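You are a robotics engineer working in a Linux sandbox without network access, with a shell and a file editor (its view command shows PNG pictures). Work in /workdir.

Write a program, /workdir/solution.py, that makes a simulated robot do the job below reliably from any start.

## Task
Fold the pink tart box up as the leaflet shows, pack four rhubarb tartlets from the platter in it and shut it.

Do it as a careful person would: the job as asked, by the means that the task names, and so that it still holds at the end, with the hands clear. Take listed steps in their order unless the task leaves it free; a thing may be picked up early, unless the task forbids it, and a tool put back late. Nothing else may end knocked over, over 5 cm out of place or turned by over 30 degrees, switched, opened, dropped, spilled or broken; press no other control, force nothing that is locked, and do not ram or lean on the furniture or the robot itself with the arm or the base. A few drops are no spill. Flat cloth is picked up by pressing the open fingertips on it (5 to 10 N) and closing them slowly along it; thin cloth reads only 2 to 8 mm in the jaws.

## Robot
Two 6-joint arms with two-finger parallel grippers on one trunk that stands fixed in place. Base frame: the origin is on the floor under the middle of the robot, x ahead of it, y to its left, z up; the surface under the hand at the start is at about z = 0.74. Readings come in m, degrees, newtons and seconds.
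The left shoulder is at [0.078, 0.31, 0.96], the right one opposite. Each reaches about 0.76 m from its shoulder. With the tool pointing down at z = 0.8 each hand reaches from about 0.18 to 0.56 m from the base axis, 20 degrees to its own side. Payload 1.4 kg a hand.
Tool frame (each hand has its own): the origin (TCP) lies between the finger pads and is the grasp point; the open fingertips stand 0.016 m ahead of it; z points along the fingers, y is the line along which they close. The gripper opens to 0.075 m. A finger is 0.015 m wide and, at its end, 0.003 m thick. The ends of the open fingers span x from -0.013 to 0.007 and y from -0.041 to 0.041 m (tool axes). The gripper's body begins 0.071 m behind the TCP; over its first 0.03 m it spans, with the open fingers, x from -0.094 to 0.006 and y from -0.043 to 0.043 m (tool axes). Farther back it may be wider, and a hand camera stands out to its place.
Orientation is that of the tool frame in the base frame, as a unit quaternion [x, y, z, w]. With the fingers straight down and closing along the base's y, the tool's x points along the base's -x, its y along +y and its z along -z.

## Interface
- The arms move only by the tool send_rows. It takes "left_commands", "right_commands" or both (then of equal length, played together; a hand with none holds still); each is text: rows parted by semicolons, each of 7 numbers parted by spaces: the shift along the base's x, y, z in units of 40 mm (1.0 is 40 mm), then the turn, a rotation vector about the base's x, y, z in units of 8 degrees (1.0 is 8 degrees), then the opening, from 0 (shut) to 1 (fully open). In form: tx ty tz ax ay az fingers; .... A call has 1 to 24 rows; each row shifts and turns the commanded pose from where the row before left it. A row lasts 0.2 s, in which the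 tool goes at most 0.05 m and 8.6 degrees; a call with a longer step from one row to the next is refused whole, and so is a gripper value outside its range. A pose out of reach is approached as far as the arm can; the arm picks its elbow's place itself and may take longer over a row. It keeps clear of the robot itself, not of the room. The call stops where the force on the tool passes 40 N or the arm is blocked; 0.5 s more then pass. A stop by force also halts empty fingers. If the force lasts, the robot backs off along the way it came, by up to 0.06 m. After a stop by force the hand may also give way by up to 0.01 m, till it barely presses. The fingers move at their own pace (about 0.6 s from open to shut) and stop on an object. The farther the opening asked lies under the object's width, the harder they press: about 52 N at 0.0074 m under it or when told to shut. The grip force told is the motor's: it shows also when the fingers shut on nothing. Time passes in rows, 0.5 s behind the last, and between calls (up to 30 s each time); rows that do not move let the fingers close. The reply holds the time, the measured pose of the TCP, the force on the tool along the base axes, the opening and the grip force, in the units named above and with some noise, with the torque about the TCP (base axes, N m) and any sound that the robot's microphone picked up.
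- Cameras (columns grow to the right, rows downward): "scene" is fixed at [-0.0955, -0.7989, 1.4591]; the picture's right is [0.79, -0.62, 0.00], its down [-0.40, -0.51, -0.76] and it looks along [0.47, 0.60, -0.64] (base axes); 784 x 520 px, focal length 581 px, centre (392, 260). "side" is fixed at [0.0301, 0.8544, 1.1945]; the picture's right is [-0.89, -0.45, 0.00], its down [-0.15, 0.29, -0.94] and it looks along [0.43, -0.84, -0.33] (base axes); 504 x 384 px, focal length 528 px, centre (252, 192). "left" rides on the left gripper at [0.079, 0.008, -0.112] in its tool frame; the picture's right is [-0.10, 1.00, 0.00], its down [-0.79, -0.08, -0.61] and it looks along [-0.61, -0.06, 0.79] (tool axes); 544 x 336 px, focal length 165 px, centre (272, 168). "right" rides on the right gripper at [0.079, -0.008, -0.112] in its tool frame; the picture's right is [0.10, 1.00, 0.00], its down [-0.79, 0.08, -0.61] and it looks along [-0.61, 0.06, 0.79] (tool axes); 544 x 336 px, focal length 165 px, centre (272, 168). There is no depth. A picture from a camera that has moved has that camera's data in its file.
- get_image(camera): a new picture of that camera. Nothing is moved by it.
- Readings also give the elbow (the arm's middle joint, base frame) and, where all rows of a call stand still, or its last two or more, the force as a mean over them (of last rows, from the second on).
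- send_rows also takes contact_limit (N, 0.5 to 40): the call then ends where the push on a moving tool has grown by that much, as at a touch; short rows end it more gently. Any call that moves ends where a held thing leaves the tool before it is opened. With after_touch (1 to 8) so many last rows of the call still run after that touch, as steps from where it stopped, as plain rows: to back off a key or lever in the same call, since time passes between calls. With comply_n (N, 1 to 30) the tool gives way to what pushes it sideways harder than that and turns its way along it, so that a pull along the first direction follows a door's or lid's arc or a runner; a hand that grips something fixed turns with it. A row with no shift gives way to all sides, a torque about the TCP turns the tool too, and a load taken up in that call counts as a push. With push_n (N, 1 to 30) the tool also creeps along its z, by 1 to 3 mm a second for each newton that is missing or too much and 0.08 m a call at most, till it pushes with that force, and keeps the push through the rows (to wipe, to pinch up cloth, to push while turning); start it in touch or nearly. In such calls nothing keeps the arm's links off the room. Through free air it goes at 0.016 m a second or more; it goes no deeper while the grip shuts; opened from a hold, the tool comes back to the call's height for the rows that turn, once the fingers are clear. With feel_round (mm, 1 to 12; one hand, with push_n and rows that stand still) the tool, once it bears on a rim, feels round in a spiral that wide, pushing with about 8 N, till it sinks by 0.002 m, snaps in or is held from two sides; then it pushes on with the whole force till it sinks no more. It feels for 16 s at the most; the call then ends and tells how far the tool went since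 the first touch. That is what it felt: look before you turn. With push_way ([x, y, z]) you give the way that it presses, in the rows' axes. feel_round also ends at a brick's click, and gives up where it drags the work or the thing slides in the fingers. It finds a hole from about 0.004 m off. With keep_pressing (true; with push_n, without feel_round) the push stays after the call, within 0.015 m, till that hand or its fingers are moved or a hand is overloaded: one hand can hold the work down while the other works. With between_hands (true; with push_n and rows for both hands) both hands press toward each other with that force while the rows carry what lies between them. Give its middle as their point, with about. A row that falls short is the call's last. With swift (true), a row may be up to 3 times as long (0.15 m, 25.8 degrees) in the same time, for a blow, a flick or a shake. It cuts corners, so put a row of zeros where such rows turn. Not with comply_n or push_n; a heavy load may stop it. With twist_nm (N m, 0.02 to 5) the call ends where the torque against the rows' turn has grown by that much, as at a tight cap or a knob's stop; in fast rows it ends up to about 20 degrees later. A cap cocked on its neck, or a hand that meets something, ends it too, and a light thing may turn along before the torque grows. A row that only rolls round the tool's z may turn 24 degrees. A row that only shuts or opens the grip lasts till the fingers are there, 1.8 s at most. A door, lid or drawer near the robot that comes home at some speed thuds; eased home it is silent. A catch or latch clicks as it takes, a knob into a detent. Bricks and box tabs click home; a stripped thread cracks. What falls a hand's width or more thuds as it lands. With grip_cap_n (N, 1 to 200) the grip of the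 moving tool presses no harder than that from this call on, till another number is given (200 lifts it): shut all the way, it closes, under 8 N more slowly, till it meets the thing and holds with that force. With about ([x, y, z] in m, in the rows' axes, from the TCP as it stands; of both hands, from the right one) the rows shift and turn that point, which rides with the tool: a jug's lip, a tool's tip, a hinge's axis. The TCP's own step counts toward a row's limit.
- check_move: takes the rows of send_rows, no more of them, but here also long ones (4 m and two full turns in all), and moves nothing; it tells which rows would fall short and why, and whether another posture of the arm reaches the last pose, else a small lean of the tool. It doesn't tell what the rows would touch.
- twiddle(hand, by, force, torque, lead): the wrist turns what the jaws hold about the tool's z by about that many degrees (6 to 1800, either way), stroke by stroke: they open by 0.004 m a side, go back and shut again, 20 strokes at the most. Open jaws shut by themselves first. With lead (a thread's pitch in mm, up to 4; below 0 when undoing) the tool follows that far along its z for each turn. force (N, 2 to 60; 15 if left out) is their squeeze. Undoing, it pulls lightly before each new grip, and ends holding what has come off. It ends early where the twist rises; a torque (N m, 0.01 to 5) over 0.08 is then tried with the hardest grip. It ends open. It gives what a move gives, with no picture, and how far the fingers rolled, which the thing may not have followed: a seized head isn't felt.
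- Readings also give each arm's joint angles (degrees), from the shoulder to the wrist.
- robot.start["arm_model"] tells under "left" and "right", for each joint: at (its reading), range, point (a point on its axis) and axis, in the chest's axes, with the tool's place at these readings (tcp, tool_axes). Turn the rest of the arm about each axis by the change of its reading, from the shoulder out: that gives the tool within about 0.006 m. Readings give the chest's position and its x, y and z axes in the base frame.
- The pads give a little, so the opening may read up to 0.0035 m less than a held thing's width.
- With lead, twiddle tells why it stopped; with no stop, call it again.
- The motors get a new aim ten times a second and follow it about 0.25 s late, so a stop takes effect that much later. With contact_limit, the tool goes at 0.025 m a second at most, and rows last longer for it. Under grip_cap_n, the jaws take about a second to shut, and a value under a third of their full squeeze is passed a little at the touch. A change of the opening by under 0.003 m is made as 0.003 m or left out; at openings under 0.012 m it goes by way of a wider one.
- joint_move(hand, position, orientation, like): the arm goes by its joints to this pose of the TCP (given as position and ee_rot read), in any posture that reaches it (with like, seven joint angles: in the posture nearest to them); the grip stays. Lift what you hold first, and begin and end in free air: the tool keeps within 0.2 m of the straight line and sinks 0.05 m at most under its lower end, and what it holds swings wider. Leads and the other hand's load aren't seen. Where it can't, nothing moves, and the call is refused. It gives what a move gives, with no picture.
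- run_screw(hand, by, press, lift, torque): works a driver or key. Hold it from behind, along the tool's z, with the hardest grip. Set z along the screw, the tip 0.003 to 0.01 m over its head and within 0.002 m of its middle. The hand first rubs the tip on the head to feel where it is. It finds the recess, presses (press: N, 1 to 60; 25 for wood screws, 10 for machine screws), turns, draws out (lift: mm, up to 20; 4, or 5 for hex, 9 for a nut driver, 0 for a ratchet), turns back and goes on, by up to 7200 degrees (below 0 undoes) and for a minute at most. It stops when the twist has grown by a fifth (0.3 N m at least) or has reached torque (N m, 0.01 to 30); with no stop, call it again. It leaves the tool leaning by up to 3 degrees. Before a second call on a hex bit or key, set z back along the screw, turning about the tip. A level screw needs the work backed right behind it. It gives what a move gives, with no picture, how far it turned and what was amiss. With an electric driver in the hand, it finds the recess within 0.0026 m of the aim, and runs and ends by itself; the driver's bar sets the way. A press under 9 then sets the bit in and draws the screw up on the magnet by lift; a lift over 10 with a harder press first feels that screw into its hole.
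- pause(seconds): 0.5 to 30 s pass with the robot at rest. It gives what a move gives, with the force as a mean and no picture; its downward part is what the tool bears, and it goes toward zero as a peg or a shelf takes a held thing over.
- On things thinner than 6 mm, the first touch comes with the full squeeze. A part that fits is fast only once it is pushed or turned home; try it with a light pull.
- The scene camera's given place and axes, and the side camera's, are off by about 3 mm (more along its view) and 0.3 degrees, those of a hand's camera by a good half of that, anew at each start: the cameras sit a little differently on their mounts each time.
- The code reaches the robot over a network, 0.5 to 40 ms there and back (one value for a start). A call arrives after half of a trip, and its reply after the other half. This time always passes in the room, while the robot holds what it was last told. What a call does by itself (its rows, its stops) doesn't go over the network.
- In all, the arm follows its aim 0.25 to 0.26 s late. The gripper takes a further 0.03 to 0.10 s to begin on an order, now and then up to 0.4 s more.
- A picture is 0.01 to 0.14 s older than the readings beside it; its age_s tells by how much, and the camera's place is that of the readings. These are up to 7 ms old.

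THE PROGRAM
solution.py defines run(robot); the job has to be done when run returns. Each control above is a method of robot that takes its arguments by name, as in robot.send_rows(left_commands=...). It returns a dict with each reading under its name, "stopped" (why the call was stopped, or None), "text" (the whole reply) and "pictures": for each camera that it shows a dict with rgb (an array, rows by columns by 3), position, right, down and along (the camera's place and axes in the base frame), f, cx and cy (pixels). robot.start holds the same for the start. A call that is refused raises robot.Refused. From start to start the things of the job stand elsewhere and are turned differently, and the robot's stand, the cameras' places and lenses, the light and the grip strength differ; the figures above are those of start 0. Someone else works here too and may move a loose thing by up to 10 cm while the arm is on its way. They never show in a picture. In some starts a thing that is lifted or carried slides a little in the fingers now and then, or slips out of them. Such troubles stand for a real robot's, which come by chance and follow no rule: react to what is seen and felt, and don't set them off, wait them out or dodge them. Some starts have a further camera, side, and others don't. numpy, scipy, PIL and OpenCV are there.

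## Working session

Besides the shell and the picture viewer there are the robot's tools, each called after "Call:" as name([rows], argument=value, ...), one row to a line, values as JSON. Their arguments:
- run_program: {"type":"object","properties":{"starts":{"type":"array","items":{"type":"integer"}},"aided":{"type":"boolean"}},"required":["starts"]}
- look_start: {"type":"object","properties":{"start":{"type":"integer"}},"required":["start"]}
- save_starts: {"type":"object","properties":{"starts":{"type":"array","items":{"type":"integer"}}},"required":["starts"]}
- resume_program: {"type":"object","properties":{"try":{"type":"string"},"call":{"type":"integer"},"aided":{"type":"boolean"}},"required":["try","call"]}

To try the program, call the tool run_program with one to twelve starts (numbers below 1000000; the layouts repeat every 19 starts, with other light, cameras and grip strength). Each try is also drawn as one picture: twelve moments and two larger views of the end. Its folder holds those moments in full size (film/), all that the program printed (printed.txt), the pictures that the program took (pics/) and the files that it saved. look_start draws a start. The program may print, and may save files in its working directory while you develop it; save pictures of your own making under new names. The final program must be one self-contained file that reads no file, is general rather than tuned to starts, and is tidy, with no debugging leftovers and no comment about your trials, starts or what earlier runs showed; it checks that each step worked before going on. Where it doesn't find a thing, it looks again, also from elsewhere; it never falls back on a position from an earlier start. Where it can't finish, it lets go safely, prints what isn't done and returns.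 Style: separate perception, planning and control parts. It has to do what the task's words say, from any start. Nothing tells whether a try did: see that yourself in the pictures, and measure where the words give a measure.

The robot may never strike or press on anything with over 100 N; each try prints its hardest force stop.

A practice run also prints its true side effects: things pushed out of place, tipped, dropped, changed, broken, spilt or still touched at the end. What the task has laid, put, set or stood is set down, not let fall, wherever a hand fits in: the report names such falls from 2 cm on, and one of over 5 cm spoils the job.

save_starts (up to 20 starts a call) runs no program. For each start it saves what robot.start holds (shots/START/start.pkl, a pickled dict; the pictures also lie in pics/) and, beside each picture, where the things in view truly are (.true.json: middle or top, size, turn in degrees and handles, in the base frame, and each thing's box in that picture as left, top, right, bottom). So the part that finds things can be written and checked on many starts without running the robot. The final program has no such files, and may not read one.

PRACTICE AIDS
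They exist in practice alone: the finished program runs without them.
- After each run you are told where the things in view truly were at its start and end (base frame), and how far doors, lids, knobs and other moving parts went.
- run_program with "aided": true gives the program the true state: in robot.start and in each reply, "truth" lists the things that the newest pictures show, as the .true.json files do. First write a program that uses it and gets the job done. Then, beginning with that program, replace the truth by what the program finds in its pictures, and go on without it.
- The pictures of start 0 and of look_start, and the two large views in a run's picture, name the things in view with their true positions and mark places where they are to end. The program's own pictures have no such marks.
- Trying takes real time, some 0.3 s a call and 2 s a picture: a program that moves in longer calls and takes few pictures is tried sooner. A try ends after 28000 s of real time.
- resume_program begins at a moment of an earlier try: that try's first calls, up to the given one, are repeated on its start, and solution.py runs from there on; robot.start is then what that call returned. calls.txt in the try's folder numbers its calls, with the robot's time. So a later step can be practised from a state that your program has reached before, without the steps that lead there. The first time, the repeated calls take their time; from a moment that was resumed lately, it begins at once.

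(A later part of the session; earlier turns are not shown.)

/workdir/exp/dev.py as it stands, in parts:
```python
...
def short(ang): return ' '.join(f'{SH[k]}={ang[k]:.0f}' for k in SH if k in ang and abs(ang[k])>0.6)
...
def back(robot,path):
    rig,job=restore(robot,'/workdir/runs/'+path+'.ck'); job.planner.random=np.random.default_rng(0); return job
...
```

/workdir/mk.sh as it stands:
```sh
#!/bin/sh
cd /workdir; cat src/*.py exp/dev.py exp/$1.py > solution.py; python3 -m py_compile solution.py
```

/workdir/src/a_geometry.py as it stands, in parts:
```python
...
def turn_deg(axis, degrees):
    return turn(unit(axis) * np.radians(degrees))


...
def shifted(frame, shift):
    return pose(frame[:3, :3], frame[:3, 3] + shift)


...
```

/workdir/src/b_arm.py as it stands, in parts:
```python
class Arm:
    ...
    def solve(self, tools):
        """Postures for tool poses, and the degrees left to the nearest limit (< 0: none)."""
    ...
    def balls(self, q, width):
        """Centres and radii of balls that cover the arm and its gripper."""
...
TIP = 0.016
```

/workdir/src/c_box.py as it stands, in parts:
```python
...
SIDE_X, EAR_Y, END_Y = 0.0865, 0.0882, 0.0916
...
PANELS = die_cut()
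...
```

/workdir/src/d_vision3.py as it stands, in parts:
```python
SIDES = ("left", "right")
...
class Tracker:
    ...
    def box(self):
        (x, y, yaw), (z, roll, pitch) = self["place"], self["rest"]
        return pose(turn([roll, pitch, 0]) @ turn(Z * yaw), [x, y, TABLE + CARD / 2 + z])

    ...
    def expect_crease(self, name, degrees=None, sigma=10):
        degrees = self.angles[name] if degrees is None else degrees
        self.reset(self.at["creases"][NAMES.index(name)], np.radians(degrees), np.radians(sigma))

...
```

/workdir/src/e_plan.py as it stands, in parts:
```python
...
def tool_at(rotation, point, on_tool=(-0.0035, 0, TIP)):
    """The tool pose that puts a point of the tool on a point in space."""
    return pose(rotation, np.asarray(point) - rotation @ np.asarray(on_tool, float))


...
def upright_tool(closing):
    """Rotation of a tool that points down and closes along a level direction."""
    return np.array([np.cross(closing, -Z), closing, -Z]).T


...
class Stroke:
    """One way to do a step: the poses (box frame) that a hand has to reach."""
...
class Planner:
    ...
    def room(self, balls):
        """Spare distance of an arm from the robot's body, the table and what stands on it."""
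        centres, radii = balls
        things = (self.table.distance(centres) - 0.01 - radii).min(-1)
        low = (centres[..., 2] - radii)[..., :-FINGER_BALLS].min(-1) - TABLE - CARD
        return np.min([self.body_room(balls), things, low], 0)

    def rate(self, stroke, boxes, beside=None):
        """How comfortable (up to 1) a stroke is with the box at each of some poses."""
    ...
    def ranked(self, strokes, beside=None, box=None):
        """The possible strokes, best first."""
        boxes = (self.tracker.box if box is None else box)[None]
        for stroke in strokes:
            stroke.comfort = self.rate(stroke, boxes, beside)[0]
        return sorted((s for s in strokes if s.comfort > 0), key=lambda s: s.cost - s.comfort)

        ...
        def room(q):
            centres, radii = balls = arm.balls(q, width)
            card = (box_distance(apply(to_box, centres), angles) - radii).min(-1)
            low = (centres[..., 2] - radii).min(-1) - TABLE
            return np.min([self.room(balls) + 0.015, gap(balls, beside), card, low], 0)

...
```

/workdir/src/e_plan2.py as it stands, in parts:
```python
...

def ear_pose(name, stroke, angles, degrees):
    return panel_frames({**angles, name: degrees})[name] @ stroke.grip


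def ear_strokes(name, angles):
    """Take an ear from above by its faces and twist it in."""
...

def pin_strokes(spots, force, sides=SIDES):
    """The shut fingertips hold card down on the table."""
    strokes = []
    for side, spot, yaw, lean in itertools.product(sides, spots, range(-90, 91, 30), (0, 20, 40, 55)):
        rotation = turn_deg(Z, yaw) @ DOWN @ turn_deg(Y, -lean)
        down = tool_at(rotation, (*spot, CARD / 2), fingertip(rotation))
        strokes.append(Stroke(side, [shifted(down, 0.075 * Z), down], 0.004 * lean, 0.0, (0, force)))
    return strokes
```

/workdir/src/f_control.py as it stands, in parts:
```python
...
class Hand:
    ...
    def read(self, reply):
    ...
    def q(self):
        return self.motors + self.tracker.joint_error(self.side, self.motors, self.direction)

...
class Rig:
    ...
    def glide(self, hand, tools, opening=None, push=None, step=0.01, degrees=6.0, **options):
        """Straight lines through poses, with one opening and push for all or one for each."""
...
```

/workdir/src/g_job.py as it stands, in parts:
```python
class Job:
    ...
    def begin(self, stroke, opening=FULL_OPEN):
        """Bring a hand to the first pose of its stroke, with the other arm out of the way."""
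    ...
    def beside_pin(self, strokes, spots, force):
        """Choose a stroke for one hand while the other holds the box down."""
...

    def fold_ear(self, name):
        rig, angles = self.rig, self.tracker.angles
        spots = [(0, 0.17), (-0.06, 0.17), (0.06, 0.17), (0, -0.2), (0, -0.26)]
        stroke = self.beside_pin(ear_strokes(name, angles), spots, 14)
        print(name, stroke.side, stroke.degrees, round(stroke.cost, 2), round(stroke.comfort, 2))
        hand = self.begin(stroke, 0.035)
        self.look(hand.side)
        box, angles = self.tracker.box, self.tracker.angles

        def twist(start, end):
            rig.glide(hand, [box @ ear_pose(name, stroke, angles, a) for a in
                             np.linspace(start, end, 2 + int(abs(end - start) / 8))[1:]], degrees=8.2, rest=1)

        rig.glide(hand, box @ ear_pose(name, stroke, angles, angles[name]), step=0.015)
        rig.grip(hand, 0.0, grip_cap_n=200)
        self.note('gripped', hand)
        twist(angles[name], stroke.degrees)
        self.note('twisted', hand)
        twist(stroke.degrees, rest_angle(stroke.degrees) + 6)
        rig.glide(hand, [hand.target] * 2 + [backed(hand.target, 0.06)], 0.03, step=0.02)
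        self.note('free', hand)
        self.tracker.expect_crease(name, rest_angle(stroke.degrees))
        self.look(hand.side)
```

```bash
cd /workdir && cat exp/dev.py exp/e13.py exp/e15.py fake.py
```

```text
import pickle, time, os
np.set_printoptions(precision=4,suppress=True,linewidth=200)
TN={'right side':'near','left side':'far','front wall':'front','wall top':'top','inner wall':'inner','back wall':'back','lid':'lid','lid flap':'flap',
    'right front ear':'near front ear','right back ear':'near back ear','left front ear':'far front ear','left back ear':'far back ear','right lid wing':'near wing','left lid wing':'far wing'}
SH={'near':'N','far':'F','front':'fr','top':'top','inner':'in','back':'bk','lid':'lid','flap':'flap','near front ear':'NF','near back ear':'NB','far front ear':'FF','far back ear':'FB','near wing':'NW','far wing':'FW'}
def truth_of(r):
    ang={}; box=None
    for t in r.get('truth') or []:
        if t['name'][14:] in TN and 'now' in t: ang[TN[t['name'][14:]]]=t['now']
        if t['name']=='pink tart box': box=[*t['centre'],(t['yaw']%360)-180,t['tilt']]
    return box,ang
def short(ang): return ' '.join(f'{SH[k]}={ang[k]:.0f}' for k in SH if k in ang and abs(ang[k])>0.6)
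class Spy:
    def __init__(s,robot,n=0): s._r=robot; s.start=robot.start; s.Refused=robot.Refused; s.n=n; s.last=robot.start; s.t=0
    def __getattr__(s,k):
        f=getattr(s._r,k)
        def g(**kw):
            s.n+=1; r=f(**kw); s.last=r; s.t=r.get('time_s',s.t)
            for kk,v in r.items():
                if not kk.startswith(('left_','right_','chest','left joints','right joints')) and kk not in('text','time_s','truth','pictures','taken','stops so far') and not kk.startswith('stopped in') and v: print('   !',s.n,kk[:40],str(v)[:110])
            return r
        return g
def checkpoint(rig,name,extra=None):
    r=rig.robot; rig.robot=None; rep=rig.reply; rig.reply=None
    pickle.dump((r.n,flat((rig,extra),{})),open(name+'.ck','wb')); rig.robot=r; rig.reply=rep
    print('CHECKPOINT',name,'call',r.n,'t',r.t)
def flat(o,seen):
    if isinstance(o,dict): return {k:flat(v,seen) for k,v in o.items()}
    if type(o) in (list,tuple): return type(o)(flat(v,seen) for v in o)
    if hasattr(o,'__dict__') and type(o).__name__ in globals():
        if id(o) in seen: return {'__ref':id(o)}
        seen[id(o)]=1
        return {'__cls':type(o).__name__,'__id':id(o),'d':flat(o.__dict__,seen)}
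    return o
def unflat(o,seen):
    if isinstance(o,dict):
        if '__ref' in o: return seen[o['__ref']]
        if '__cls' in o:
            x=object.__new__(globals()[o['__cls']]); seen[o['__id']]=x; x.__dict__.update(unflat(o['d'],seen)); return x
        return {k:unflat(v,seen) for k,v in o.items()}
    if type(o) in (list,tuple): return type(o)(unflat(v,seen) for v in o)
    return o
def restore(robot,path):
    n,f=pickle.load(open(path,'rb')); rig,extra=unflat(f,{})
    if robot: rig.robot=Spy(robot,n); rig.reply=robot.start
    return rig,extra
def snap(rig,name):
    p=rig.picture(name); d=rig.robot.last['pictures'][name]
    pickle.dump((name,d,p.joints,p.widths,truth_of(rig.robot.last),flat(rig.tracker,{})),open(f'p{rig.robot.n:04d}_{name}.pk','wb'))
    return p
def tipof(rig,h): return apply(inverse(rig.tracker.box)@h.pose,[0,0,TIP])*1e3
def tell(rig,tag,h=None):
    b,a=truth_of(rig.robot.last)
    print(rig.robot.n,tag,*(() if h is None else ('tip',tipof(rig,h).round(1),'F',h.force,'w',round(h.width*1e3,1))),b,short(a))
def tlook(rig,names,shift=0.003,reaches=(16,10,6,4,3,2)):
    ps=[]; tr=rig.tracker
    for n in names:
        ps.append(snap(rig,n))
        for k,v in truth_of(rig.robot.last)[1].items(): tr.expect_crease(k,v,0.5)
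    tr.expect_box(shift=shift); f=tr.update(ps,reaches)
    print(rig.robot.n,'look',names,round(f,2),tr['place'][:2],np.degrees(tr['place'][2]).round(1),truth_of(rig.robot.last)[0],short(tr.angles))

class FakeTable:
    def distance(s,p):
        leaf=0.6+0.3*(p[...,2]-TABLE)-p[...,0]
        plat=np.hypot(np.maximum(length(p[...,:2]-(0.332,0.267))-0.12,0),np.maximum(p[...,2]-0.775,0))
        return np.minimum(leaf,plat)
    def support(s,p): return np.minimum(p[...,0]-0.2,p[...,1]+0.62)
def start16(robot):
    rig=Rig(Spy(robot)); tr=rig.tracker
    tr.state,tr.covariance=pickle.load(open('/workdir/cal16.pkl','rb'))
    for h in rig.hands.values(): h.goal=h.q
    return Job(rig,FakeTable())
def _note(job,tag,h,*more):
    rig=job.rig; T=inverse(rig.tracker.box)@h.pose; b,a=truth_of(rig.robot.last)
    I=lambda v:','.join(str(round(x)) for x in v)
    old=job.__dict__.setdefault('seen',{}); ch={k:v for k,v in a.items() if abs(v-old.get(k,0))>1.5}; old.update(ch)
    db='' if not b else I(np.r_[apply(inverse(rig.tracker.box),np.array(b[:3])-(.003,0,0))[:2]*1e3,b[3]-np.degrees(rig.tracker['place'][2])])+(f' tilt{b[4]}' if b[4]>1 else '')
    print(rig.robot.n,tag,I(apply(T,(-.0035,0,TIP))*1e3),f"t{np.degrees(np.arcsin(T[2,1])):.1f} w{h.width*1e3:.1f} F{I(h.force)} g{rig.reply[h.side+'_grasp_force']:.0f} b{db}",*[f'{SH[k]}={v:.0f}' for k,v in ch.items()],*more)
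Job.note=_note
def _look(job,*names):
    rig=job.rig; ps=[]; tr=rig.tracker
    for n in names:
        ps.append(snap(rig,n))
        for k,v in truth_of(rig.robot.last)[1].items(): tr.expect_crease(k,v,0.5)
    b=truth_of(rig.robot.last)[0]; old=tr['place'].copy()
    tr.expect_box([b[0]-.003,b[1],np.radians(b[3]-.5)] if b else None,0.003); f=tr.update(ps)
    print(f'L{f:.1f}',end=' ')
Job.look=_look
def ck(job,name):
    job.planner.random=None; checkpoint(job.rig,name,job); job.planner.random=np.random.default_rng(0); print(short(job.tracker.angles))
def back(robot,path):
    rig,job=restore(robot,'/workdir/runs/'+path+'.ck'); job.planner.random=np.random.default_rng(0); return job
def fine(job,tag,h,name,stroke):
    rig=job.rig; P=PANELS[name]; b,a=truth_of(rig.robot.last)
    B=placed(b[0]-.003,b[1],np.radians(b[3]-.5)) if 0 else job.tracker.box
    T=inverse(B)@h.pose; u=lambda s:(lambda p:(round((p-P.pivot)@P.outward*1e3),round(p[2]*1e3,1)))(apply(T,fingertip(stroke.rotation,h.width,s*P.outward)))
    if tag=='0': job.b0=np.array(b[:3])
    print(tag,'in',*u(-1),'out',*u(1),'t',round(np.degrees(np.arcsin(T[:3,2]@P.outward)),1),'w',round(h.width*1e3,1),'F',round(h.force@B[:3,:3]@P.outward),round(h.force[2]),'g',rig.reply[h.side+'_grasp_force'],'box',b and round((b[:3]-job.b0)@B[:3,:3]@P.outward*1e3),'ang',a.get(name))
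def run(robot):
    job=back(robot,'026_start16/far'); R=('right',)
    for n,a in (('near',138),('near wing',138),('far wing',140),('flap',145)):
        print('==',n); job.raise_panel(n,R); job.crease(n,a,R); ck(job,n)
def run(robot):
    job=back(robot,'031_start16/flap')
    for n in ('near back ear','far back ear','far front ear','near front ear'):
        job.fold_ear(n)
    job.unpin(); ck(job,'ears')
# dry run of solution.py on an ideal robot, to catch plain errors
import sys,pickle,numpy as np,os,time
os.makedirs('/tmp/fk',exist_ok=True); os.chdir('/tmp/fk')
G={}; exec(compile(open('/workdir/solution.py').read(),'/workdir/solution.py','exec'),G)
st=pickle.load(open(f'/workdir/shots/{sys.argv[1] if len(sys.argv)>1 else 16}/start.pkl','rb'))
def send(self,hand,aims,opening=None,**o):
    hand.aim=aims[-1]; hand.motors=aims[-1]-np.where(hand.lead>0,*hand.friction)*hand.lead
    if opening is not None: hand.opening=float(np.ravel(opening)[-1]); hand.width=max(hand.opening,.002)
    self.robot.n+=1; self.robot.t+=.2*len(aims)+.5
    return True
_a=G['Hand'].aims; G['Hand'].aims=lambda s,p,f=None:_a(s,p)
G['Rig'].send=send; G['Job'].look=lambda *a,**k:True
class Rb:
    start=st; Refused=Exception
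    def get_image(s,camera): return {'pictures':st['pictures']}
    def pause(s,seconds): return st
t=time.time(); G['run'](Rb()); print('cpu',round(time.time()-t,1))
```

```bash
cd /workdir && cat src/d_vision.py src/d_vision2.py src/d_vision3.py; cat lib.py vp.py
```

```text
# =====================================================================================
# Perception
# =====================================================================================

TABLE = 0.74


class Picture:
    """An image with its pinhole camera; `frame` is the camera's pose in the base frame."""

    def __init__(self, data):
        self.rgb = np.asarray(data["rgb"])
        axes = np.array([data["right"], data["down"], data["along"]], float).T
        self.frame = pose(Rotation.from_matrix(axes).as_matrix(), data["position"])
        self.focal = data["f"]
        self.centre = np.array([data["cx"], data["cy"]], float)
        smooth = cv2.GaussianBlur(self.rgb.astype(np.float32), (0, 0), 0.7)
        red, green, blue = np.moveaxis(smooth, -1, 0)
        self.grey = smooth.mean(-1)
        self.magenta = 0.42 * red + 0.58 * blue - green
        self.pink = self.magenta / (self.grey + 25)

    def project(self, points, frame=None):
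        local = apply(inverse(self.frame if frame is None else frame), points)
        return self.centre + self.focal * local[..., :2] / np.maximum(local[..., 2:], 1e-3)

    def rays(self, pixels, frame=None):
        local = (np.asarray(pixels) - self.centre) / self.focal
        local = np.concatenate([local, np.ones_like(local[..., :1])], -1)
        return local @ (self.frame if frame is None else frame)[:3, :3].T

    def shows(self, pixels, border=2):
        height, width = self.grey.shape
        return ((pixels >= border) & (pixels <= (width - 1 - border, height - 1 - border))).all(-1)


def sample(image, pixels):
    pixels = np.asarray(pixels, np.float32)
    grid = pixels if pixels.ndim == 3 else pixels[None]
    values = cv2.remap(image, grid, None, cv2.INTER_LINEAR, borderMode=cv2.BORDER_REPLICATE)
    return values if pixels.ndim == 3 else values[0]


def cast(frames, origin, rays):
    """Index of the first panel on each ray (-1 for none) and its depth."""
    depth, hit = np.full(len(rays), np.inf), np.full(len(rays), -1)
    for index, name in enumerate(NAMES):
        start, way = apply(inverse(frames[name]), origin), rays @ frames[name][:3, :3]
        t = (np.sign(start[2]) * CARD / 2 - start[2]) / (way[:, 2] + 1e-12)
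        found = (t > 0) & (t < depth) & (PANELS[name].outside_by(start + t[:, None] * way) < 0)
        depth[found], hit[found] = t[found], index
    return hit, depth


def rim_samples(spacing=0.005):
    """Points along the outline of each panel with their outward normals (flat blank)."""
    result = {}
    for name, panel in PANELS.items():
        points, normals = [], []
        for corner, edge, normal in zip(panel.outline, panel.edges, panel.normals):
            count = max(1, int(np.linalg.norm(edge) / spacing))
            points += [corner + edge * (i + 0.5) / count for i in range(count)]
            normals += [normal] * count
        points, normals = np.array(points), np.array(normals)
        beyond = points + 0.0003 * normals
        crease = np.any([p.outside_by(beyond) < 0 for p in PANELS.values()], 0)
        result[name] = points, normals, crease
    return result


RIMS = rim_samples()
CARRIES = np.array([[crease in lineage(name) for crease in NAMES] for name in NAMES])


class Edges:
    """The edges of the box that a camera (pose in the box frame) should see."""

    def __init__(self, picture, camera, angles):
        self.picture, self.camera = picture, camera
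        self.frames = panel_frames(angles)
        eye = camera[:3, 3]
        parts = []
        for index, name in enumerate(NAMES):
            frame = self.frames[name]
            points, normals, crease = RIMS[name]
            face = np.sign(apply(inverse(frame), eye)[2])
            points = apply(frame, points + face * CARD / 2 * Z)
            parts.append((points, normals @ frame[:3, :3].T, np.cross(Z, normals) @ frame[:3, :3].T,
                          crease, np.full(len(points), index)))
        points, outward, along, crease, panel = map(np.concatenate, zip(*parts))
        pixels = picture.project(points, camera)
        across = unit((picture.project(points + 1e-4 * along, camera) - pixels)[:, ::-1] * (1, -1))
        spread = ((picture.project(points + 1e-3 * outward, camera) - pixels) * across).sum(1)
        across *= np.sign(spread)[:, None]
        depth = (points - eye) @ camera[:3, 2]
        inside, _ = cast(self.frames, eye, picture.rays(pixels - 1.5 * across, camera))
        close, close_depth = cast(self.frames, eye, picture.rays(pixels + 1.5 * across, camera))
        beyond, _ = cast(self.frames, eye, picture.rays(pixels + 5 * across, camera))
        seen = picture.shows(pixels, 4) & (depth > 0.03) & (inside == panel)
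        seen &= close_depth > depth - 0.004
        self.points, self.pixels, self.across = points[seen], pixels[seen], across[seen]
        self.panel, self.crease, self.outward = panel[seen], crease[seen], outward[seen]
        self.outline = ((close < 0) & (beyond < 0))[seen]

    def match(self, reach):
        """How many pixels outward each edge is seen, and whether it is seen at all."""
        steps = np.arange(-reach - 3, reach + 3.01, 0.5)
        line = self.pixels[:, None] + steps[:, None] * self.across[:, None]
        pink = sample(self.picture.pink, line)
        drop = pink[:, 4:-8] - pink[:, 8:-4]
        fits = (pink[:, :-12] > 0.1) & (pink[:, :-12] < 0.32) & (pink[:, 12:] < -0.02)
        fits &= self.picture.shows(line[:, 6:-6])
        score = drop * fits * (1 - 0.5 * (steps[6:-6] / reach) ** 2)
        best = np.clip(score.argmax(1), 1, drop.shape[1] - 2)
        rows = np.arange(len(best))
        a, b, c = (drop[rows, best + k] for k in (-1, 0, 1))
        fine = np.clip(0.5 * (a - c) / np.minimum(a - 2 * b + c, -1e-6), -1, 1)
        return steps[6:-6][best] + 0.5 * fine, (score[rows, best] > 0.04) & self.outline

    def slopes(self):
        """Pixels outward for a twist of the box (m, rad) and for each crease (rad)."""
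        rotation = self.camera[:3, :3]
        local = (self.points - self.camera[:3, 3]) @ rotation
        gradient = np.c_[self.across, -(self.across * local[:, :2]).sum(1) / local[:, 2]]
        gradient = (gradient * self.picture.focal / local[:, 2:]) @ rotation.T
        twist = np.c_[gradient, np.cross(self.points, gradient)]
        screws = []
        for name in NAMES:
            axis = self.frames[name][:3, :3] @ PANELS[name].axis
            screws.append(np.r_[np.cross(apply(self.frames[name], PANELS[name].pivot), axis), axis])
        return twist, twist @ np.array(screws).T * CARRIES[self.panel]


SIDES = ("left", "right")


def camera_mount(side):
    """Nominal pose of a hand camera in its tool frame."""
    s = 1 if side == "left" else -1
    axes = [[-0.0974 * s, 0.9953, 0], [-0.787, -0.077 * s, -0.6121], [-0.6092, -0.0597 * s, 0.7908]]
    return pose(Rotation.from_matrix(np.array(axes).T).as_matrix(), [0.079, 0.0077 * s, -0.112])


def twist_map(axes, centre):
    """Twists about the origin for shifts along, and turns about, `axes` at `centre`."""
    return np.block([[axes, np.cross(centre, axes.T).T], [np.zeros((3, 3)), axes]])


class Tracker:
    """A Kalman filter over the box (place, creases) and the errors of arms and cameras."""
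    PASSING = np.radians([0.1, 0.1, 0.1, 0.15, 0.15, 0.15])
    RESTING = np.array([0.0003, 0.002, 0.002])

    def __init__(self, arms):
        self.arms = arms
        rad = np.radians
        blocks = {"place": (0, [0.1, 0.1, 0.5]), "rest": (0, self.RESTING),
                  "creases": (0, np.full(len(NAMES), 1e-3))}
        for side in SIDES:
            blocks[side, "foot"] = 0, [0.02, 0.006, 0.008, *rad([0.7, 0.9, 0.2])]
            blocks[side, "zero"] = 0, rad([0.5, 0.9, 0.9, 3.5, 1.5, 2.5])
            blocks[side, "play"] = -rad([0.17, 0.11, 0.05, 0.1, 0.09, 0.02]), rad([0.04] * 6)
            blocks[side, "sag"] = rad([0, 0.06, 0.04, 0.5, 0.7, 0]), rad([0.03] * 3 + [0.25] * 3)
            blocks[side, "passing"] = 0, self.PASSING
            blocks[side, "mount"] = 0, [0.0013] * 3 + [0.0025] * 3
        for camera in ("scene", "side"):
            blocks[camera, "mount"] = 0, [0.003, 0.003, 0.006] + [0.005] * 3
        self.at, mean, spread = {}, [], []
        for key, (value, sigma) in blocks.items():
            self.at[key] = np.arange(len(mean), len(mean) + len(sigma))
            mean += list(np.broadcast_to(value, len(sigma)))
            spread += list(sigma)
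        self.state, self.covariance = np.array(mean, float), np.diag(np.square(spread))
        for side in SIDES:
            self.bound_tool_error(side)

    def bound_tool_error(self, side):
        """Whatever the joints' errors, the tool is read to within a centimetre or so."""
        tool, slope = self.tool(side, np.radians([0, 25, 100, 55, 90, 0]), np.zeros(6))
        slope = (twist_map(np.eye(3), -tool[:3, 3]) @ slope)[:3]
        cross = self.covariance @ slope.T
        self.covariance -= cross @ np.linalg.solve(slope @ cross + 0.008 ** 2 * np.eye(3), cross.T)

    def __getitem__(self, key):
        return self.state[self.at[key]]

    @property
    def box(self):
        (x, y, yaw), (z, roll, pitch) = self["place"], self["rest"]
        return pose(turn([roll, pitch, 0]) @ turn(Z * yaw), [x, y, TABLE + CARD / 2 + z])

    @property
    def angles(self):
        return dict(zip(NAMES, np.degrees(self["creases"])))

    def reset(self, index, value, sigma):
        self.state[index] = value
        self.covariance[index, :] = self.covariance[:, index] = 0
        self.covariance[index, index] = np.square(sigma)

    def expect_box(self, place=None, shift=0.003):
        """The box may have moved by about `shift`, from where it was or from `place`."""
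        index = self.at["place"]
        if place is not None:
            self.state[index] = place
        self.covariance[index, index] += np.square([shift, shift, 8 * shift])
        self.reset(self.at["rest"], 0, self.RESTING)

    def expect_crease(self, name, degrees=None, sigma=10):
        degrees = self.angles[name] if degrees is None else degrees
        self.reset(self.at["creases"][NAMES.index(name)], np.radians(degrees), np.radians(sigma))

    def crease_sigma(self, name):
        index = self.at["creases"][NAMES.index(name)]
        return np.degrees(np.sqrt(self.covariance[index, index]))

    def arm_moved(self, side, change):
        """What a picture told about an arm's passing error fades as the arm moves."""
        index = self.at[side, "passing"]
        keep = np.exp(-np.abs(change).max() / np.radians(25))
        self.state[index] *= keep
        self.covariance[index, :] *= keep
        self.covariance[:, index] *= keep
        self.covariance[index, index] += (1 - keep ** 2) * self.PASSING ** 2

    def joint_error(self, side, q, direction):
        """True joint angles less the motors' readings."""
        return (self[side, "zero"] + self[side, "passing"] + self[side, "play"] * direction
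                + self[side, "sag"] * self.arms[side].weight_torques(q))

    def arm(self, side):
        """An arm as it truly stands."""
        foot, arm = self[side, "foot"], self.arms[side]
        centre = arm.points[0]
        motion = pose(turn(foot[3:]), centre + foot[:3]) @ pose(None, -centre)
        return arm.displaced(motion, self[side, "zero"])

    def tool(self, side, q, direction):
        """A tool's true pose for motor readings, and its twist for each entry of the state."""
        arm, slope = self.arm(side), np.zeros((6, len(self.state)))
        tool, jac = arm.jacobian(q + self.joint_error(side, q, direction))
        jac = twist_map(np.eye(3), tool[:3, 3]) @ jac
        slope[:, self.at[side, "foot"]] = twist_map(np.eye(3), arm.points[0])
        slope[:, self.at[side, "zero"]] = slope[:, self.at[side, "passing"]] = jac
        slope[:, self.at[side, "play"]] = jac * direction
        slope[:, self.at[side, "sag"]] = jac * arm.weight_torques(q)
        return tool, slope

    def camera(self, picture):
        """A picture's true camera pose, and its twist for each entry of the state."""
        name, frame, slope = picture.name, picture.frame, np.zeros((6, len(self.state)))
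        if name in SIDES:
            tool, slope = self.tool(name, *picture.joints[name])
            frame = tool @ camera_mount(name)
        mount = self[name, "mount"]
        frame = frame @ pose(turn(mount[3:]), mount[:3])
        slope[:, self.at[name, "mount"]] = twist_map(frame[:3, :3], frame[:3, 3])
        return frame, slope

    def view(self, picture):
        """The camera in the box frame, and the box's apparent twist for each entry."""
        frame, slope = self.camera(picture)
        box = self.box
        own = twist_map(np.eye(3), box[:3, 3])
        slope = -slope
        slope[:, self.at["place"]], slope[:, self.at["rest"]] = own[:, [0, 1, 5]], own[:, 2:5]
        back = inverse(box)
        return back @ frame, twist_map(back[:3, :3], back[:3, 3]) @ slope

    def update(self, pictures, reaches=(16, 10, 6, 4, 3, 2), start=None):
        """Fit the model's edges to the pictures. Returns the share of edges that fit."""
        prior, information = self.state.copy(), np.linalg.inv(self.covariance)
        if start is not None:
            self.state = start.copy()
        for reach in reaches:
            slopes, offsets, expected = [], [], 0
            for picture in pictures:
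                camera, slope = self.view(picture)
                edges = Edges(picture, camera, self.angles)
                if len(edges.pixels) == 0:
                    continue
                offset, found = edges.match(reach)
                twist, creases = edges.slopes()
                slope = twist @ slope
                slope[:, self.at["creases"]] = creases
                slopes.append(slope[found])
                offsets.append(offset[found])
                expected += edges.outline.sum()
            if not slopes:
                self.state = prior
                return 0.0
            slope, offset = np.vstack(slopes), np.concatenate(offsets)
            step = np.zeros(len(prior))
            for scale in (2, 3, 4, 4):
                weight = 1 / (1 + ((offset - slope @ step) * scale / reach) ** 2) / (0.7 * reach)
                normal = information + (slope.T * weight) @ slope
                step = np.linalg.solve(
                    normal, (slope.T * weight) @ offset + information @ (prior - self.state))
            self.state = self.state + step
        self.covariance = np.linalg.inv(normal)
        return (np.abs(offset - slope @ step) < 1).sum() / max(expected, 1)


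import glob,pickle,sys,json
from PIL import Image
for _f in sorted(glob.glob('/workdir/src/*.py')): exec(compile(open(_f).read(),_f,'exec'))
np.set_printoptions(precision=4,suppress=True,linewidth=190)
def sheet(ims,cols,path='/workdir/v/a.png'):
    h=max(i.shape[0] for i in ims); w=max(i.shape[1] for i in ims)
    W=np.zeros((h*((len(ims)+cols-1)//cols),w*cols,3),np.uint8)
    for k,i in enumerate(ims):
        if i.ndim==2: i=np.dstack([i]*3)
        W[k//cols*h:k//cols*h+i.shape[0],k%cols*w:k%cols*w+i.shape[1]]=np.clip(i,0,255)
    Image.fromarray(W).save(path)
def fitcam(p,cam,angles={},reaches=(24,16,10,6,4,3,2,2)):
    c0=cam.copy()
    for reach in reaches:
        e=Edges(p,cam,angles)
        if len(e.pixels)<5: return cam,None,None,None
        r,ok=e.match(reach); J=e.slopes()[0]
        d=np.zeros(6)
        for it in range(4):
            w=ok/(1+((r-J@d)/(reach/(2 if it==0 else 5)))**2)
            Hh=(J.T*w)@J+np.diag([1/.02**2]*3+[1/.1**2]*3)*reach
            d=np.linalg.solve(Hh,(J.T*w)@r)
        cam=inverse(pose(turn(d[3:]),d[:3]))@cam
    return cam,e,(r-J@d,ok),Hh
def draw(p,cam,angles={},sc=2,col=(0,255,0)):
    im=cv2.resize(p.rgb,None,fx=sc,fy=sc,interpolation=cv2.INTER_CUBIC)
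    e=Edges(p,cam,angles)
    for px,o in zip(e.pixels,e.outline): cv2.circle(im,tuple(np.round((px+.5)*sc-.5).astype(int)),1,col if o else (0,0,255),-1)
    return im
def boxpose(x,y,a): return pose(turn(Z*a),[x,y,TABLE+CARD/2])
exec(open('/workdir/exp/dev.py').read())
def loadpic(f):
    name,d,j,w,truth,tr=pickle.load(open(f,'rb')); p=Picture(d); p.name=name; p.joints=j; p.widths=w; p.truth=truth
    return p,unflat(tr,{})
def toolpose(tr,p,side):
    q,d=p.joints[side]; return tr.tool(side,q,d)[0]
import sys,glob,re
from PIL import Image
d=sorted(glob.glob(f'/workdir/runs/{int(sys.argv[1].split("_")[0]):03d}_start'+(sys.argv[1].split("_")[1] if '_' in sys.argv[1] else '*')))[0]
fs=sorted(glob.glob(d+'/p0*.pk'))
if len(sys.argv)>2:
    want=set()
    for a in sys.argv[2:]:
        a=a.split('-'); want|=set(range(int(a[0]),int(a[-1])+1))
    fs=[f for f in fs if int(re.search(r'p(\d+)_',f.split('/')[-1]).group(1)) in want]
import pickle,numpy as np,cv2
ims=[]
for f in fs:
    name,dd=pickle.load(open(f,'rb'))[:2]; im=dd['rgb']
    if name in('left','right'): im=im[::-1,::-1]
    im=(255*(im/255)**0.75).astype('u1')
    sc=min(600/im.shape[1],380/im.shape[0]); im=cv2.resize(im,None,fx=sc,fy=sc,interpolation=cv2.INTER_CUBIC)
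    cv2.putText(im,f.split('/')[-1][1:-3],(5,18),0,.6,(255,255,0),2); ims.append(im)
cols=3 if len(ims)!=4 else 2; cols=min(cols,len(ims)); W=np.zeros((380*((len(ims)+cols-1)//cols),600*cols,3),'u1')
for k,i in enumerate(ims): W[k//cols*380:k//cols*380+i.shape[0],k%cols*600:k%cols*600+i.shape[1]]=i
Image.fromarray(W).save('/workdir/v/a.png')
```

View /workdir/start0/pics/000_scene.png

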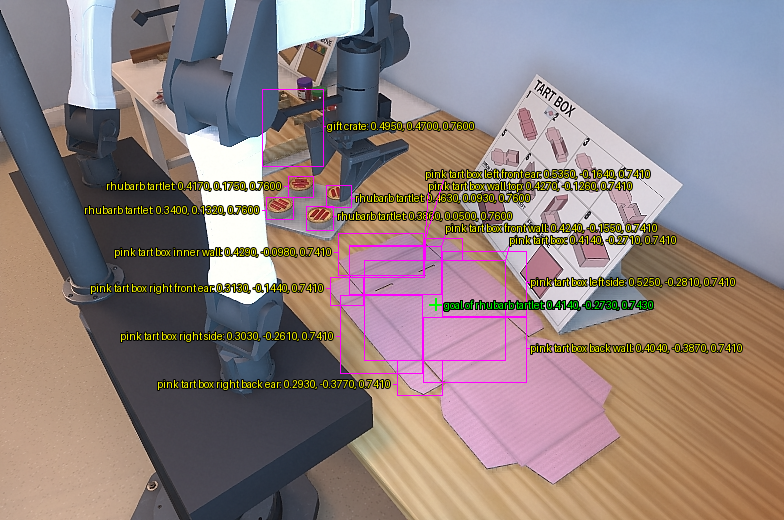

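```bash
cd /workdir && cat > t15.py <<'E'
from lib import *
job=back(None,'031_start16/flap'); pl=job.planner; tr=job.tracker
print(tr['place'],short(tr.angles))
for n in ('near back ear','far back ear','far front ear','near front ear'):
    print(n)
    for s in ear_strokes(n,tr.angles):
        if s.degrees!=146: continue
        arm=tr.arm(s.side); q,m=arm.solve(tr.box@s.tools)
        if m.min()>-15: print('  ',s.side,round(s.cost,2),m.round(0),np.degrees(q[[0,-1]]).round(0).tolist(),pl.room(arm.balls(q,0.02)).min().round(3),pl.rate(s,tr.box[None]).round(2))
spots = [(0, 0.17), (-0.06, 0.17), (0.06, 0.17), (0, -0.2), (0, -0.26)]
print([(s.side,s.tools[1][:2,3].round(2),s.cost,round(s.comfort,2)) for s in pl.ranked(pin_strokes(spots,14,['left']))])
E
python3 t15.py
```

```text
[ 0.3505 -0.2213 -0.042 ] N=69 F=71 fr=1 flap=76 NF=-1 NB=-1 FF=-1 FB=-1 NW=70 FW=70
near back ear
   right 0.4 [12.  8. 16. 21. 21. 16.] [[-34.0, -26.0, 163.0, 25.0, 80.0, 61.0], [18.0, -1.0, 159.0, 3.0, 97.0, -37.0]] -0.045 [-3.]
   right 0.6 [19. 15. 27. 33. 33. 27.] [[-48.0, -9.0, 156.0, 27.0, 67.0, 45.0], [23.0, 9.0, 148.0, 15.0, 105.0, -30.0]] -0.029 [-1.93]
   right 0.6 [8. 4. 7. 9. 9. 7.] [[-13.0, -35.0, 167.0, 27.0, 98.0, 81.0], [9.0, -8.0, 168.0, -8.0, 86.0, -45.0]] -0.048 [-3.2]
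far back ear
   right 0.4 [-4. 10.  9.  9.  9.  9.] [[-1.0, 61.0, 50.0, 89.0, 90.0, -90.0], [-3.0, 60.0, 64.0, 76.0, 90.0, 56.0]] 0.042 [-0.73]
   right 0.6 [ -2.  11.  -3. -15. -14.  -2.] [[4.0, 62.0, 53.0, 87.0, 100.0, -84.0], [-6.0, 70.0, 50.0, 87.0, 82.0, 52.0]] 0.007 [-2.1]
   right 0.6 [-7.  7. 20. 27. 27. 19.] [[-7.0, 63.0, 46.0, 92.0, 80.0, -96.0], [1.0, 53.0, 76.0, 66.0, 99.0, 59.0]] 0.046 [-1.14]
far front ear
near front ear
   right 0.4 [44. 42. 45. 41. 33. 22.] [[63.0, 12.0, 131.0, 28.0, 108.0, -27.0], [31.0, 4.0, 153.0, 6.0, 101.0, 88.0]] -0.038 [-2.53]
   right 0.6 [30. 30. 31. 29. 27. 20.] [[58.0, -0.0, 145.0, 15.0, 101.0, -35.0], [41.0, 7.0, 151.0, 9.0, 116.0, 98.0]] -0.048 [-3.2]
   right 0.6 [42. 54. 51. 54. 41. 24.] [[66.0, 25.0, 116.0, 43.0, 113.0, -20.0], [21.0, 7.0, 151.0, 6.0, 86.0, 78.0]] -0.016 [-1.09]
[('left', array([-0.  ,  0.17]), 0.0, np.float64(1.0)), ('left', array([-0.  ,  0.17]), 0.0, np.float64(1.0)), ('left', array([-0.  ,  0.17]), 0.0, np.float64(1.0)), ('left', array([-0.  ,  0.17]), 0.0, np.float64(1.0)), ('left', array([-0.  ,  0.17]), 0.0, np.float64(1.0)), ('left', array([-0.  ,  0.17]), 0.0, np.float64(1.0)), ('left', array([-0.06,  0.17]), 0.0, np.float64(1.0)), ('left', array([-0.06,  0.17]), 0.0, np.float64(1.0)), ('left', array([-0.06,  0.17]), 0.0, np.float64(1.0)), ('left', array([0.06, 0.17]), 0.0, np.float64(1.0)), ('left', array([0.06, 0.17]), 0.0, np.float64(1.0)), ('left', array([-0.06,  0.17]), 0.0, np.float64(0.97)), ('left', array([-0.  ,  0.17]), 0.08, np.float64(1.0)), ('left', array([-0.  ,  0.17]), 0.08, np.float64(1.0)), ('left', array([-0.  ,  0.17]), 0.08, np.float64(1.0)), ('left', array([-0.  ,  0.17]), 0.08, np.float64(1.0)), ('left', array([-0.  ,  0.17]), 0.08, np.float64(1.0)), ('left', array([-0.06,  0.17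]), 0.08, np.float64(1.0)), ('left', array([-0.06,  0.17]), 0.08, np.float64(1.0)), ('left', array([0.06, 0.17]), 0.08, np.float64(1.0)), ('left', array([0.06, 0.17]), 0.08, np.float64(1.0)), ('left', array([0.06, 0.17]), 0.08, np.float64(1.0)), ('left', array([0.06, 0.17]), 0.08, np.float64(1.0)), ('left', array([0.06, 0.17]), 0.08, np.float64(1.0)), ('left', array([-0.  ,  0.18]), 0.16, np.float64(1.0)), ('left', array([-0.  ,  0.18]), 0.16, np.float64(1.0)), ('left', array([-0.01,  0.17]), 0.16, np.float64(1.0)), ('left', array([-0.01,  0.17]), 0.16, np.float64(1.0)), ('left', array([-0.06,  0.18]), 0.16, np.float64(1.0)), ('left', array([-0.06,  0.18]), 0.16, np.float64(1.0)), ('left', array([0.06, 0.18]), 0.16, np.float64(1.0)), ('left', array([0.06, 0.18]), 0.16, np.float64(1.0)), ('left', array([0.05, 0.17]), 0.16, np.float64(1.0)), ('left', array([0.05, 0.17]), 0.16, np.float64(1.0)), ('left', array([0.05, 0.17]), 0.16, np.float64(1.0)), ('left', array([-0.06,  0.17]), 0.0, np.float64(0.6)), ('left', array([0.06, 0.17]), 0.08, np.float64(0.66)), ('left', array([-0.06,  0.17]), 0.0, np.float64(0.47)), ('left', array([-0.01,  0.17]), 0.16, np.float64(0.59)), ('left', array([-0.  ,  0.17]), 0.08, np.float64(0.32))]
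```

```bash
cd /workdir && python3 - <<'E'
import re
s=open('src/e_plan2.py').read()
a=s.index('def ear_pose'); b=s.index('def pin_strokes')
s=s[:a]+'''# The way of the inner finger round an ear's hinge: out from the wall, along it, and opening.
EAR_SWEEP = np.array([(36, 36, 65), (0, 44, 65), (-25, 37, 65), (-38, 15, 65), (-36, -8, 56),
                      (-26, -22, 34), (-12, -28, 16), (-6, -28, 7)]) / 1000


def ear_strokes(name):
    """One finger sweeps an ear round and squeezes it against its wall."""
    ear, wall, strokes = PANELS[name], PANELS[PANELS[name].parent], []
    corner = wall.pivot + EAR_Y * ear.outward + 0.027 * Z
    for side, flip, lean, tilt in itertools.product(SIDES, (1, -1), (0, 15, -15), (0, 12)):
        rotation = (turn_deg(wall.axis, tilt) @ turn_deg(wall.outward, lean)
                    @ upright_tool(flip * wall.outward))
        tools = [tool_at(rotation, corner + out * wall.outward + along * ear.outward,
                         (-0.008, -flip * width / 2, TIP)) for out, along, width in EAR_SWEEP]
        strokes.append(Stroke(side, [shifted(tools[0], 0.05 * Z)] + tools, (abs(lean) + tilt) / 60,
                              EAR_SWEEP[[0, *range(len(tools))], 2], outward=wall.outward))
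    return strokes


'''+s[b:]
open('src/e_plan2.py','w').write(s)
s=open('src/g_job.py').read()
a=s.index('    def fold_ear')
s=s[:a]+'''    def fold_ear(self, name):
        rig = self.rig
        spots = [(0, 0.17), (-0.06, 0.17), (0.06, 0.17), (0, -0.2), (0, -0.26)]
        stroke = self.beside_pin(ear_strokes(name), spots, 22)
        print(name, stroke.side, round(stroke.cost, 2), round(stroke.comfort, 2))
        hand = self.begin(stroke, stroke.width[0])
        self.look(hand.side)
        tools = self.tracker.box @ stroke.tools
        rig.glide(hand, tools[1:5], step=0.012)
        self.look(hand.side); self.note('half', hand)
        rig.glide(hand, tools[5:], stroke.width[5:], step=0.012, rest=2, grip_cap_n=200)
        self.look(hand.side); self.note('squeezed', hand)
        free = self.tracker.box @ shifted(stroke.tools[-1], -0.012 * stroke.outward)
        rig.glide(hand, [free, free, shifted(free, 0.06 * Z)], 0.06, step=0.015)
        self.tracker.expect_crease(name, 85)
        self.look(hand.side); self.note('free', hand)
'''
open('src/g_job.py','w').write(s)
E
./mk.sh e15 && python3 fake.py
```

```text
Traceback (most recent call last):
  File "/workdir/fake.py", line 17, in <module>
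    t=time.time(); G['run'](Rb()); print('cpu',round(time.time()-t,1))
                   ~~~~~~~~^^^^^^
  File "/workdir/solution.py", line 1337, in run
    job.fold_ear(n)
    ~~~~~~~~~~~~^^^
  File "/workdir/solution.py", line 1222, in fold_ear
    stroke = self.beside_pin(ear_strokes(name), spots, 22)
  File "/workdir/solution.py", line 1217, in beside_pin
    raise Stuck("the hands cannot hold and fold the box where it lies")
Stuck: the hands cannot hold and fold the box where it lies
```

```bash
cd /workdir && cat > t15.py <<'E'
from lib import *
job=back(None,'031_start16/flap'); pl=job.planner; tr=job.tracker
for n in ('near back ear','far back ear','far front ear','near front ear'):
    print(n)
    for s in ear_strokes(n):
        arm=tr.arm(s.side); q,m=arm.solve(tr.box@s.tools)
        if m.min()>-5: print('  ',s.side,round(s.cost,2),m.min().round(0),np.degrees(q[[1,-1]]).round(0).tolist(),pl.room(arm.balls(q,s.width)).round(3)[:4],pl.rate(s,tr.box[None]).round(2))
E
python3 t15.py
```

```text
near back ear
   right 0.0 13.0 [[-1.0, -5.0, 162.0, 24.0, 90.0, -89.0], [15.0, 11.0, 144.0, 25.0, 90.0, -73.0]] [-0.037 -0.037 -0.004  0.021] [-2.47]
   right 0.2 25.0 [[-2.0, 6.0, 150.0, 37.0, 90.0, -89.0], [12.0, 21.0, 132.0, 39.0, 87.0, -76.0]] [-0.026 -0.026  0.01   0.035] [-1.74]
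   right 0.25 14.0 [[16.0, 3.0, 161.0, 22.0, 104.0, -71.0], [25.0, 19.0, 139.0, 30.0, 103.0, -62.0]] [-0.037 -0.035 -0.002  0.023] [-2.47]
   right 0.45 25.0 [[13.0, 12.0, 150.0, 35.0, 102.0, -75.0], [22.0, 27.0, 128.0, 43.0, 99.0, -66.0]] [-0.026 -0.026  0.009  0.035] [-1.75]
   right 0.25 10.0 [[-20.0, -3.0, 159.0, 30.0, 76.0, -108.0], [2.0, 9.0, 146.0, 24.0, 75.0, -85.0]] [-0.036 -0.037 -0.005  0.02 ] [-2.47]
   right 0.45 14.0 [[-16.0, 7.0, 148.0, 41.0, 79.0, -104.0], [2.0, 19.0, 134.0, 39.0, 75.0, -86.0]] [-0.027 -0.027  0.008  0.034] [-1.82]
   right 0.0 16.0 [[-28.0, -2.0, 159.0, 24.0, 91.0, 64.0], [-4.0, 10.0, 147.0, 25.0, 90.0, 89.0]] [-0.037 -0.039 -0.011  0.015] [-2.57]
   right 0.2 27.0 [[-23.0, 8.0, 148.0, 36.0, 95.0, 70.0], [-4.0, 20.0, 134.0, 39.0, 91.0, 89.0]] [-0.026 -0.029  0.007  0.032] [-1.91]
   right 0.25 13.0 [[-11.0, -7.0, 162.0, 24.0, 105.0, 81.0], [9.0, 10.0, 144.0, 29.0, 105.0, 102.0]] [-0.036 -0.038 -0.01   0.016] [-2.5]
   right 0.45 18.0 [[-9.0, 5.0, 150.0, 36.0, 107.0, 83.0], [7.0, 21.0, 132.0, 43.0, 103.0, 100.0]] [-0.026 -0.026  0.01   0.035] [-1.72]
   right 0.25 23.0 [[-41.0, 10.0, 152.0, 28.0, 79.0, 51.0], [-16.0, 15.0, 145.0, 24.0, 76.0, 76.0]] [-0.039 -0.038 -0.005  0.017] [-2.62]
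   right 0.45 31.0 [[-35.0, 16.0, 143.0, 40.0, 84.0, 58.0], [-14.0, 24.0, 134.0, 38.0, 78.0, 79.0]] [-0.034 -0.033  0.003  0.027] [-2.26]
far back ear
   right 0.0 23.0 [[-11.0, 53.0, 74.0, 53.0, 91.0, 81.0], [-3.0, 38.0, 102.0, 41.0, 90.0, 89.0]] [0.073 0.058 0.094 0.097] [1.]
   right 0.2 29.0 [[-12.0, 42.0, 95.0, 32.0, 89.0, 81.0], [-3.0, 30.0, 118.0, 21.0, 90.0, 89.0]] [0.083 0.068 0.095 0.095] [1.]
   right 0.25 19.0 [[-17.0, 58.0, 69.0, 58.0, 76.0, 75.0], [-10.0, 41.0, 101.0, 41.0, 76.0, 82.0]] [0.07  0.055 0.076 0.076] [1.]
   right 0.45 37.0 [[-18.0, 47.0, 89.0, 37.0, 73.0, 74.0], [-11.0, 34.0, 116.0, 22.0, 74.0, 81.0]] [0.083 0.068 0.074 0.074] [1.]
   right 0.25 21.0 [[-5.0, 52.0, 77.0, 52.0, 105.0, 87.0], [4.0, 39.0, 100.0, 44.0, 105.0, 97.0]] [0.071 0.056 0.093 0.094] [1.]
   right 0.45 21.0 [[-5.0, 40.0, 97.0, 31.0, 105.0, 87.0], [5.0, 30.0, 117.0, 24.0, 107.0, 97.0]] [0.082 0.067 0.092 0.092] [1.]
   right 0.0 24.0 [[-2.0, 52.0, 77.0, 52.0, 90.0, -90.0], [7.0, 39.0, 100.0, 42.0, 90.0, -80.0]] [0.068 0.053 0.09  0.097] [1.]
   right 0.2 27.0 [[-2.0, 41.0, 96.0, 31.0, 90.0, -90.0], [8.0, 31.0, 116.0, 22.0, 92.0, -79.0]] [0.083 0.068 0.095 0.095] [1.]
   right 0.25 20.0 [[-8.0, 53.0, 75.0, 55.0, 76.0, -96.0], [0.0, 38.0, 102.0, 41.0, 75.0, -87.0]] [0.072 0.057 0.093 0.094] [1.]
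   right 0.45 19.0 [[-9.0, 41.0, 95.0, 34.0, 74.0, -97.0], [1.0, 29.0, 118.0, 21.0, 76.0, -87.0]] [0.083 0.068 0.092 0.092] [1.]
   right 0.25 24.0 [[4.0, 55.0, 75.0, 53.0, 105.0, -84.0], [14.0, 44.0, 96.0, 45.0, 104.0, -73.0]] [0.061 0.046 0.075 0.075] [1.]
   right 0.45 34.0 [[4.0, 44.0, 94.0, 32.0, 107.0, -83.0], [15.0, 36.0, 111.0, 27.0, 108.0, -72.0]] [0.083 0.068 0.074 0.074] [1.]
far front ear
   right 0.0 4.0 [[19.0, 61.0, 60.0, 60.0, 90.0, 111.0], [14.0, 41.0, 97.0, 43.0, 90.0, 107.0]] [0.064 0.049 0.085 0.094] [0.19]
   right 0.2 2.0 [[21.0, 48.0, 83.0, 38.0, 95.0, 113.0], [16.0, 33.0, 113.0, 24.0, 94.0, 108.0]] [0.073 0.058 0.093 0.095] [-0.04]
   right 0.25 9.0 [[14.0, 57.0, 72.0, 48.0, 76.0, 107.0], [8.0, 41.0, 102.0, 36.0, 75.0, 100.0]] [0.062 0.047 0.075 0.075] [0.83]
   right 0.45 8.0 [[15.0, 47.0, 91.0, 28.0, 79.0, 107.0], [9.0, 33.0, 117.0, 16.0, 78.0, 101.0]] [0.073 0.058 0.074 0.074] [0.72]
   right 0.25 -3.0 [[24.0, 71.0, 40.0, 77.0, 103.0, 117.0], [21.0, 45.0, 88.0, 53.0, 104.0, 114.0]] [0.05  0.048 0.068 0.081] [-0.68]
   right 0.0 1.0 [[26.0, 72.0, 38.0, 71.0, 90.0, -61.0], [23.0, 46.0, 88.0, 47.0, 90.0, -64.0]] [0.045 0.046 0.066 0.079] [-0.13]
   right 0.2 30.0 [[29.0, 56.0, 69.0, 46.0, 96.0, -60.0], [26.0, 38.0, 104.0, 29.0, 96.0, -62.0]] [0.073 0.058 0.088 0.095] [1.]
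   right 0.25 21.0 [[22.0, 61.0, 60.0, 55.0, 76.0, -65.0], [17.0, 41.0, 96.0, 39.0, 76.0, -70.0]] [0.064 0.049 0.084 0.094] [1.]
   right 0.45 43.0 [[23.0, 49.0, 82.0, 33.0, 82.0, -64.0], [19.0, 33.0, 112.0, 19.0, 80.0, -68.0]] [0.072 0.057 0.092 0.092] [1.]
   right 0.45 11.0 [[33.0, 69.0, 46.0, 65.0, 109.0, -53.0], [31.0, 47.0, 92.0, 41.0, 109.0, -55.0]] [0.053 0.048 0.063 0.074] [1.]
near front ear
   left 0.25 45.0 [[73.0, 36.0, 103.0, 27.0, 84.0, -19.0], [67.0, 54.0, 71.0, 42.0, 83.0, -24.0]] [-0.029 -0.035  0.002  0.026] [-2.32]
   left 0.45 32.0 [[68.0, 40.0, 96.0, 36.0, 72.0, -22.0], [64.0, 61.0, 58.0, 54.0, 72.0, -26.0]] [-0.015 -0.015  0.021  0.046] [-1.02]
   right 0.0 43.0 [[57.0, 22.0, 129.0, 30.0, 89.0, -30.0], [38.0, 22.0, 130.0, 30.0, 90.0, -49.0]] [-0.03  -0.029  0.007  0.032] [-1.98]
   right 0.2 33.0 [[51.0, 27.0, 121.0, 41.0, 80.0, -37.0], [34.0, 29.0, 119.0, 43.0, 83.0, -54.0]] [-0.016 -0.016  0.021  0.045] [-1.04]
   right 0.25 29.0 [[61.0, 34.0, 114.0, 46.0, 96.0, -26.0], [45.0, 32.0, 118.0, 42.0, 100.0, -42.0]] [-0.029 -0.024  0.009  0.033] [-1.94]
   right 0.45 20.0 [[56.0, 38.0, 107.0, 55.0, 87.0, -34.0], [40.0, 38.0, 109.0, 53.0, 93.0, -48.0]] [-0.016 -0.016  0.021  0.045] [-1.05]
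   right 0.25 33.0 [[52.0, 12.0, 142.0, 14.0, 81.0, -35.0], [30.0, 15.0, 139.0, 19.0, 77.0, -57.0]] [-0.03  -0.03   0.006  0.031] [-2.03]
   right 0.45 42.0 [[45.0, 18.0, 133.0, 26.0, 71.0, -40.0], [26.0, 23.0, 128.0, 34.0, 71.0, -61.0]] [-0.017 -0.017  0.019  0.044] [-1.13]
```

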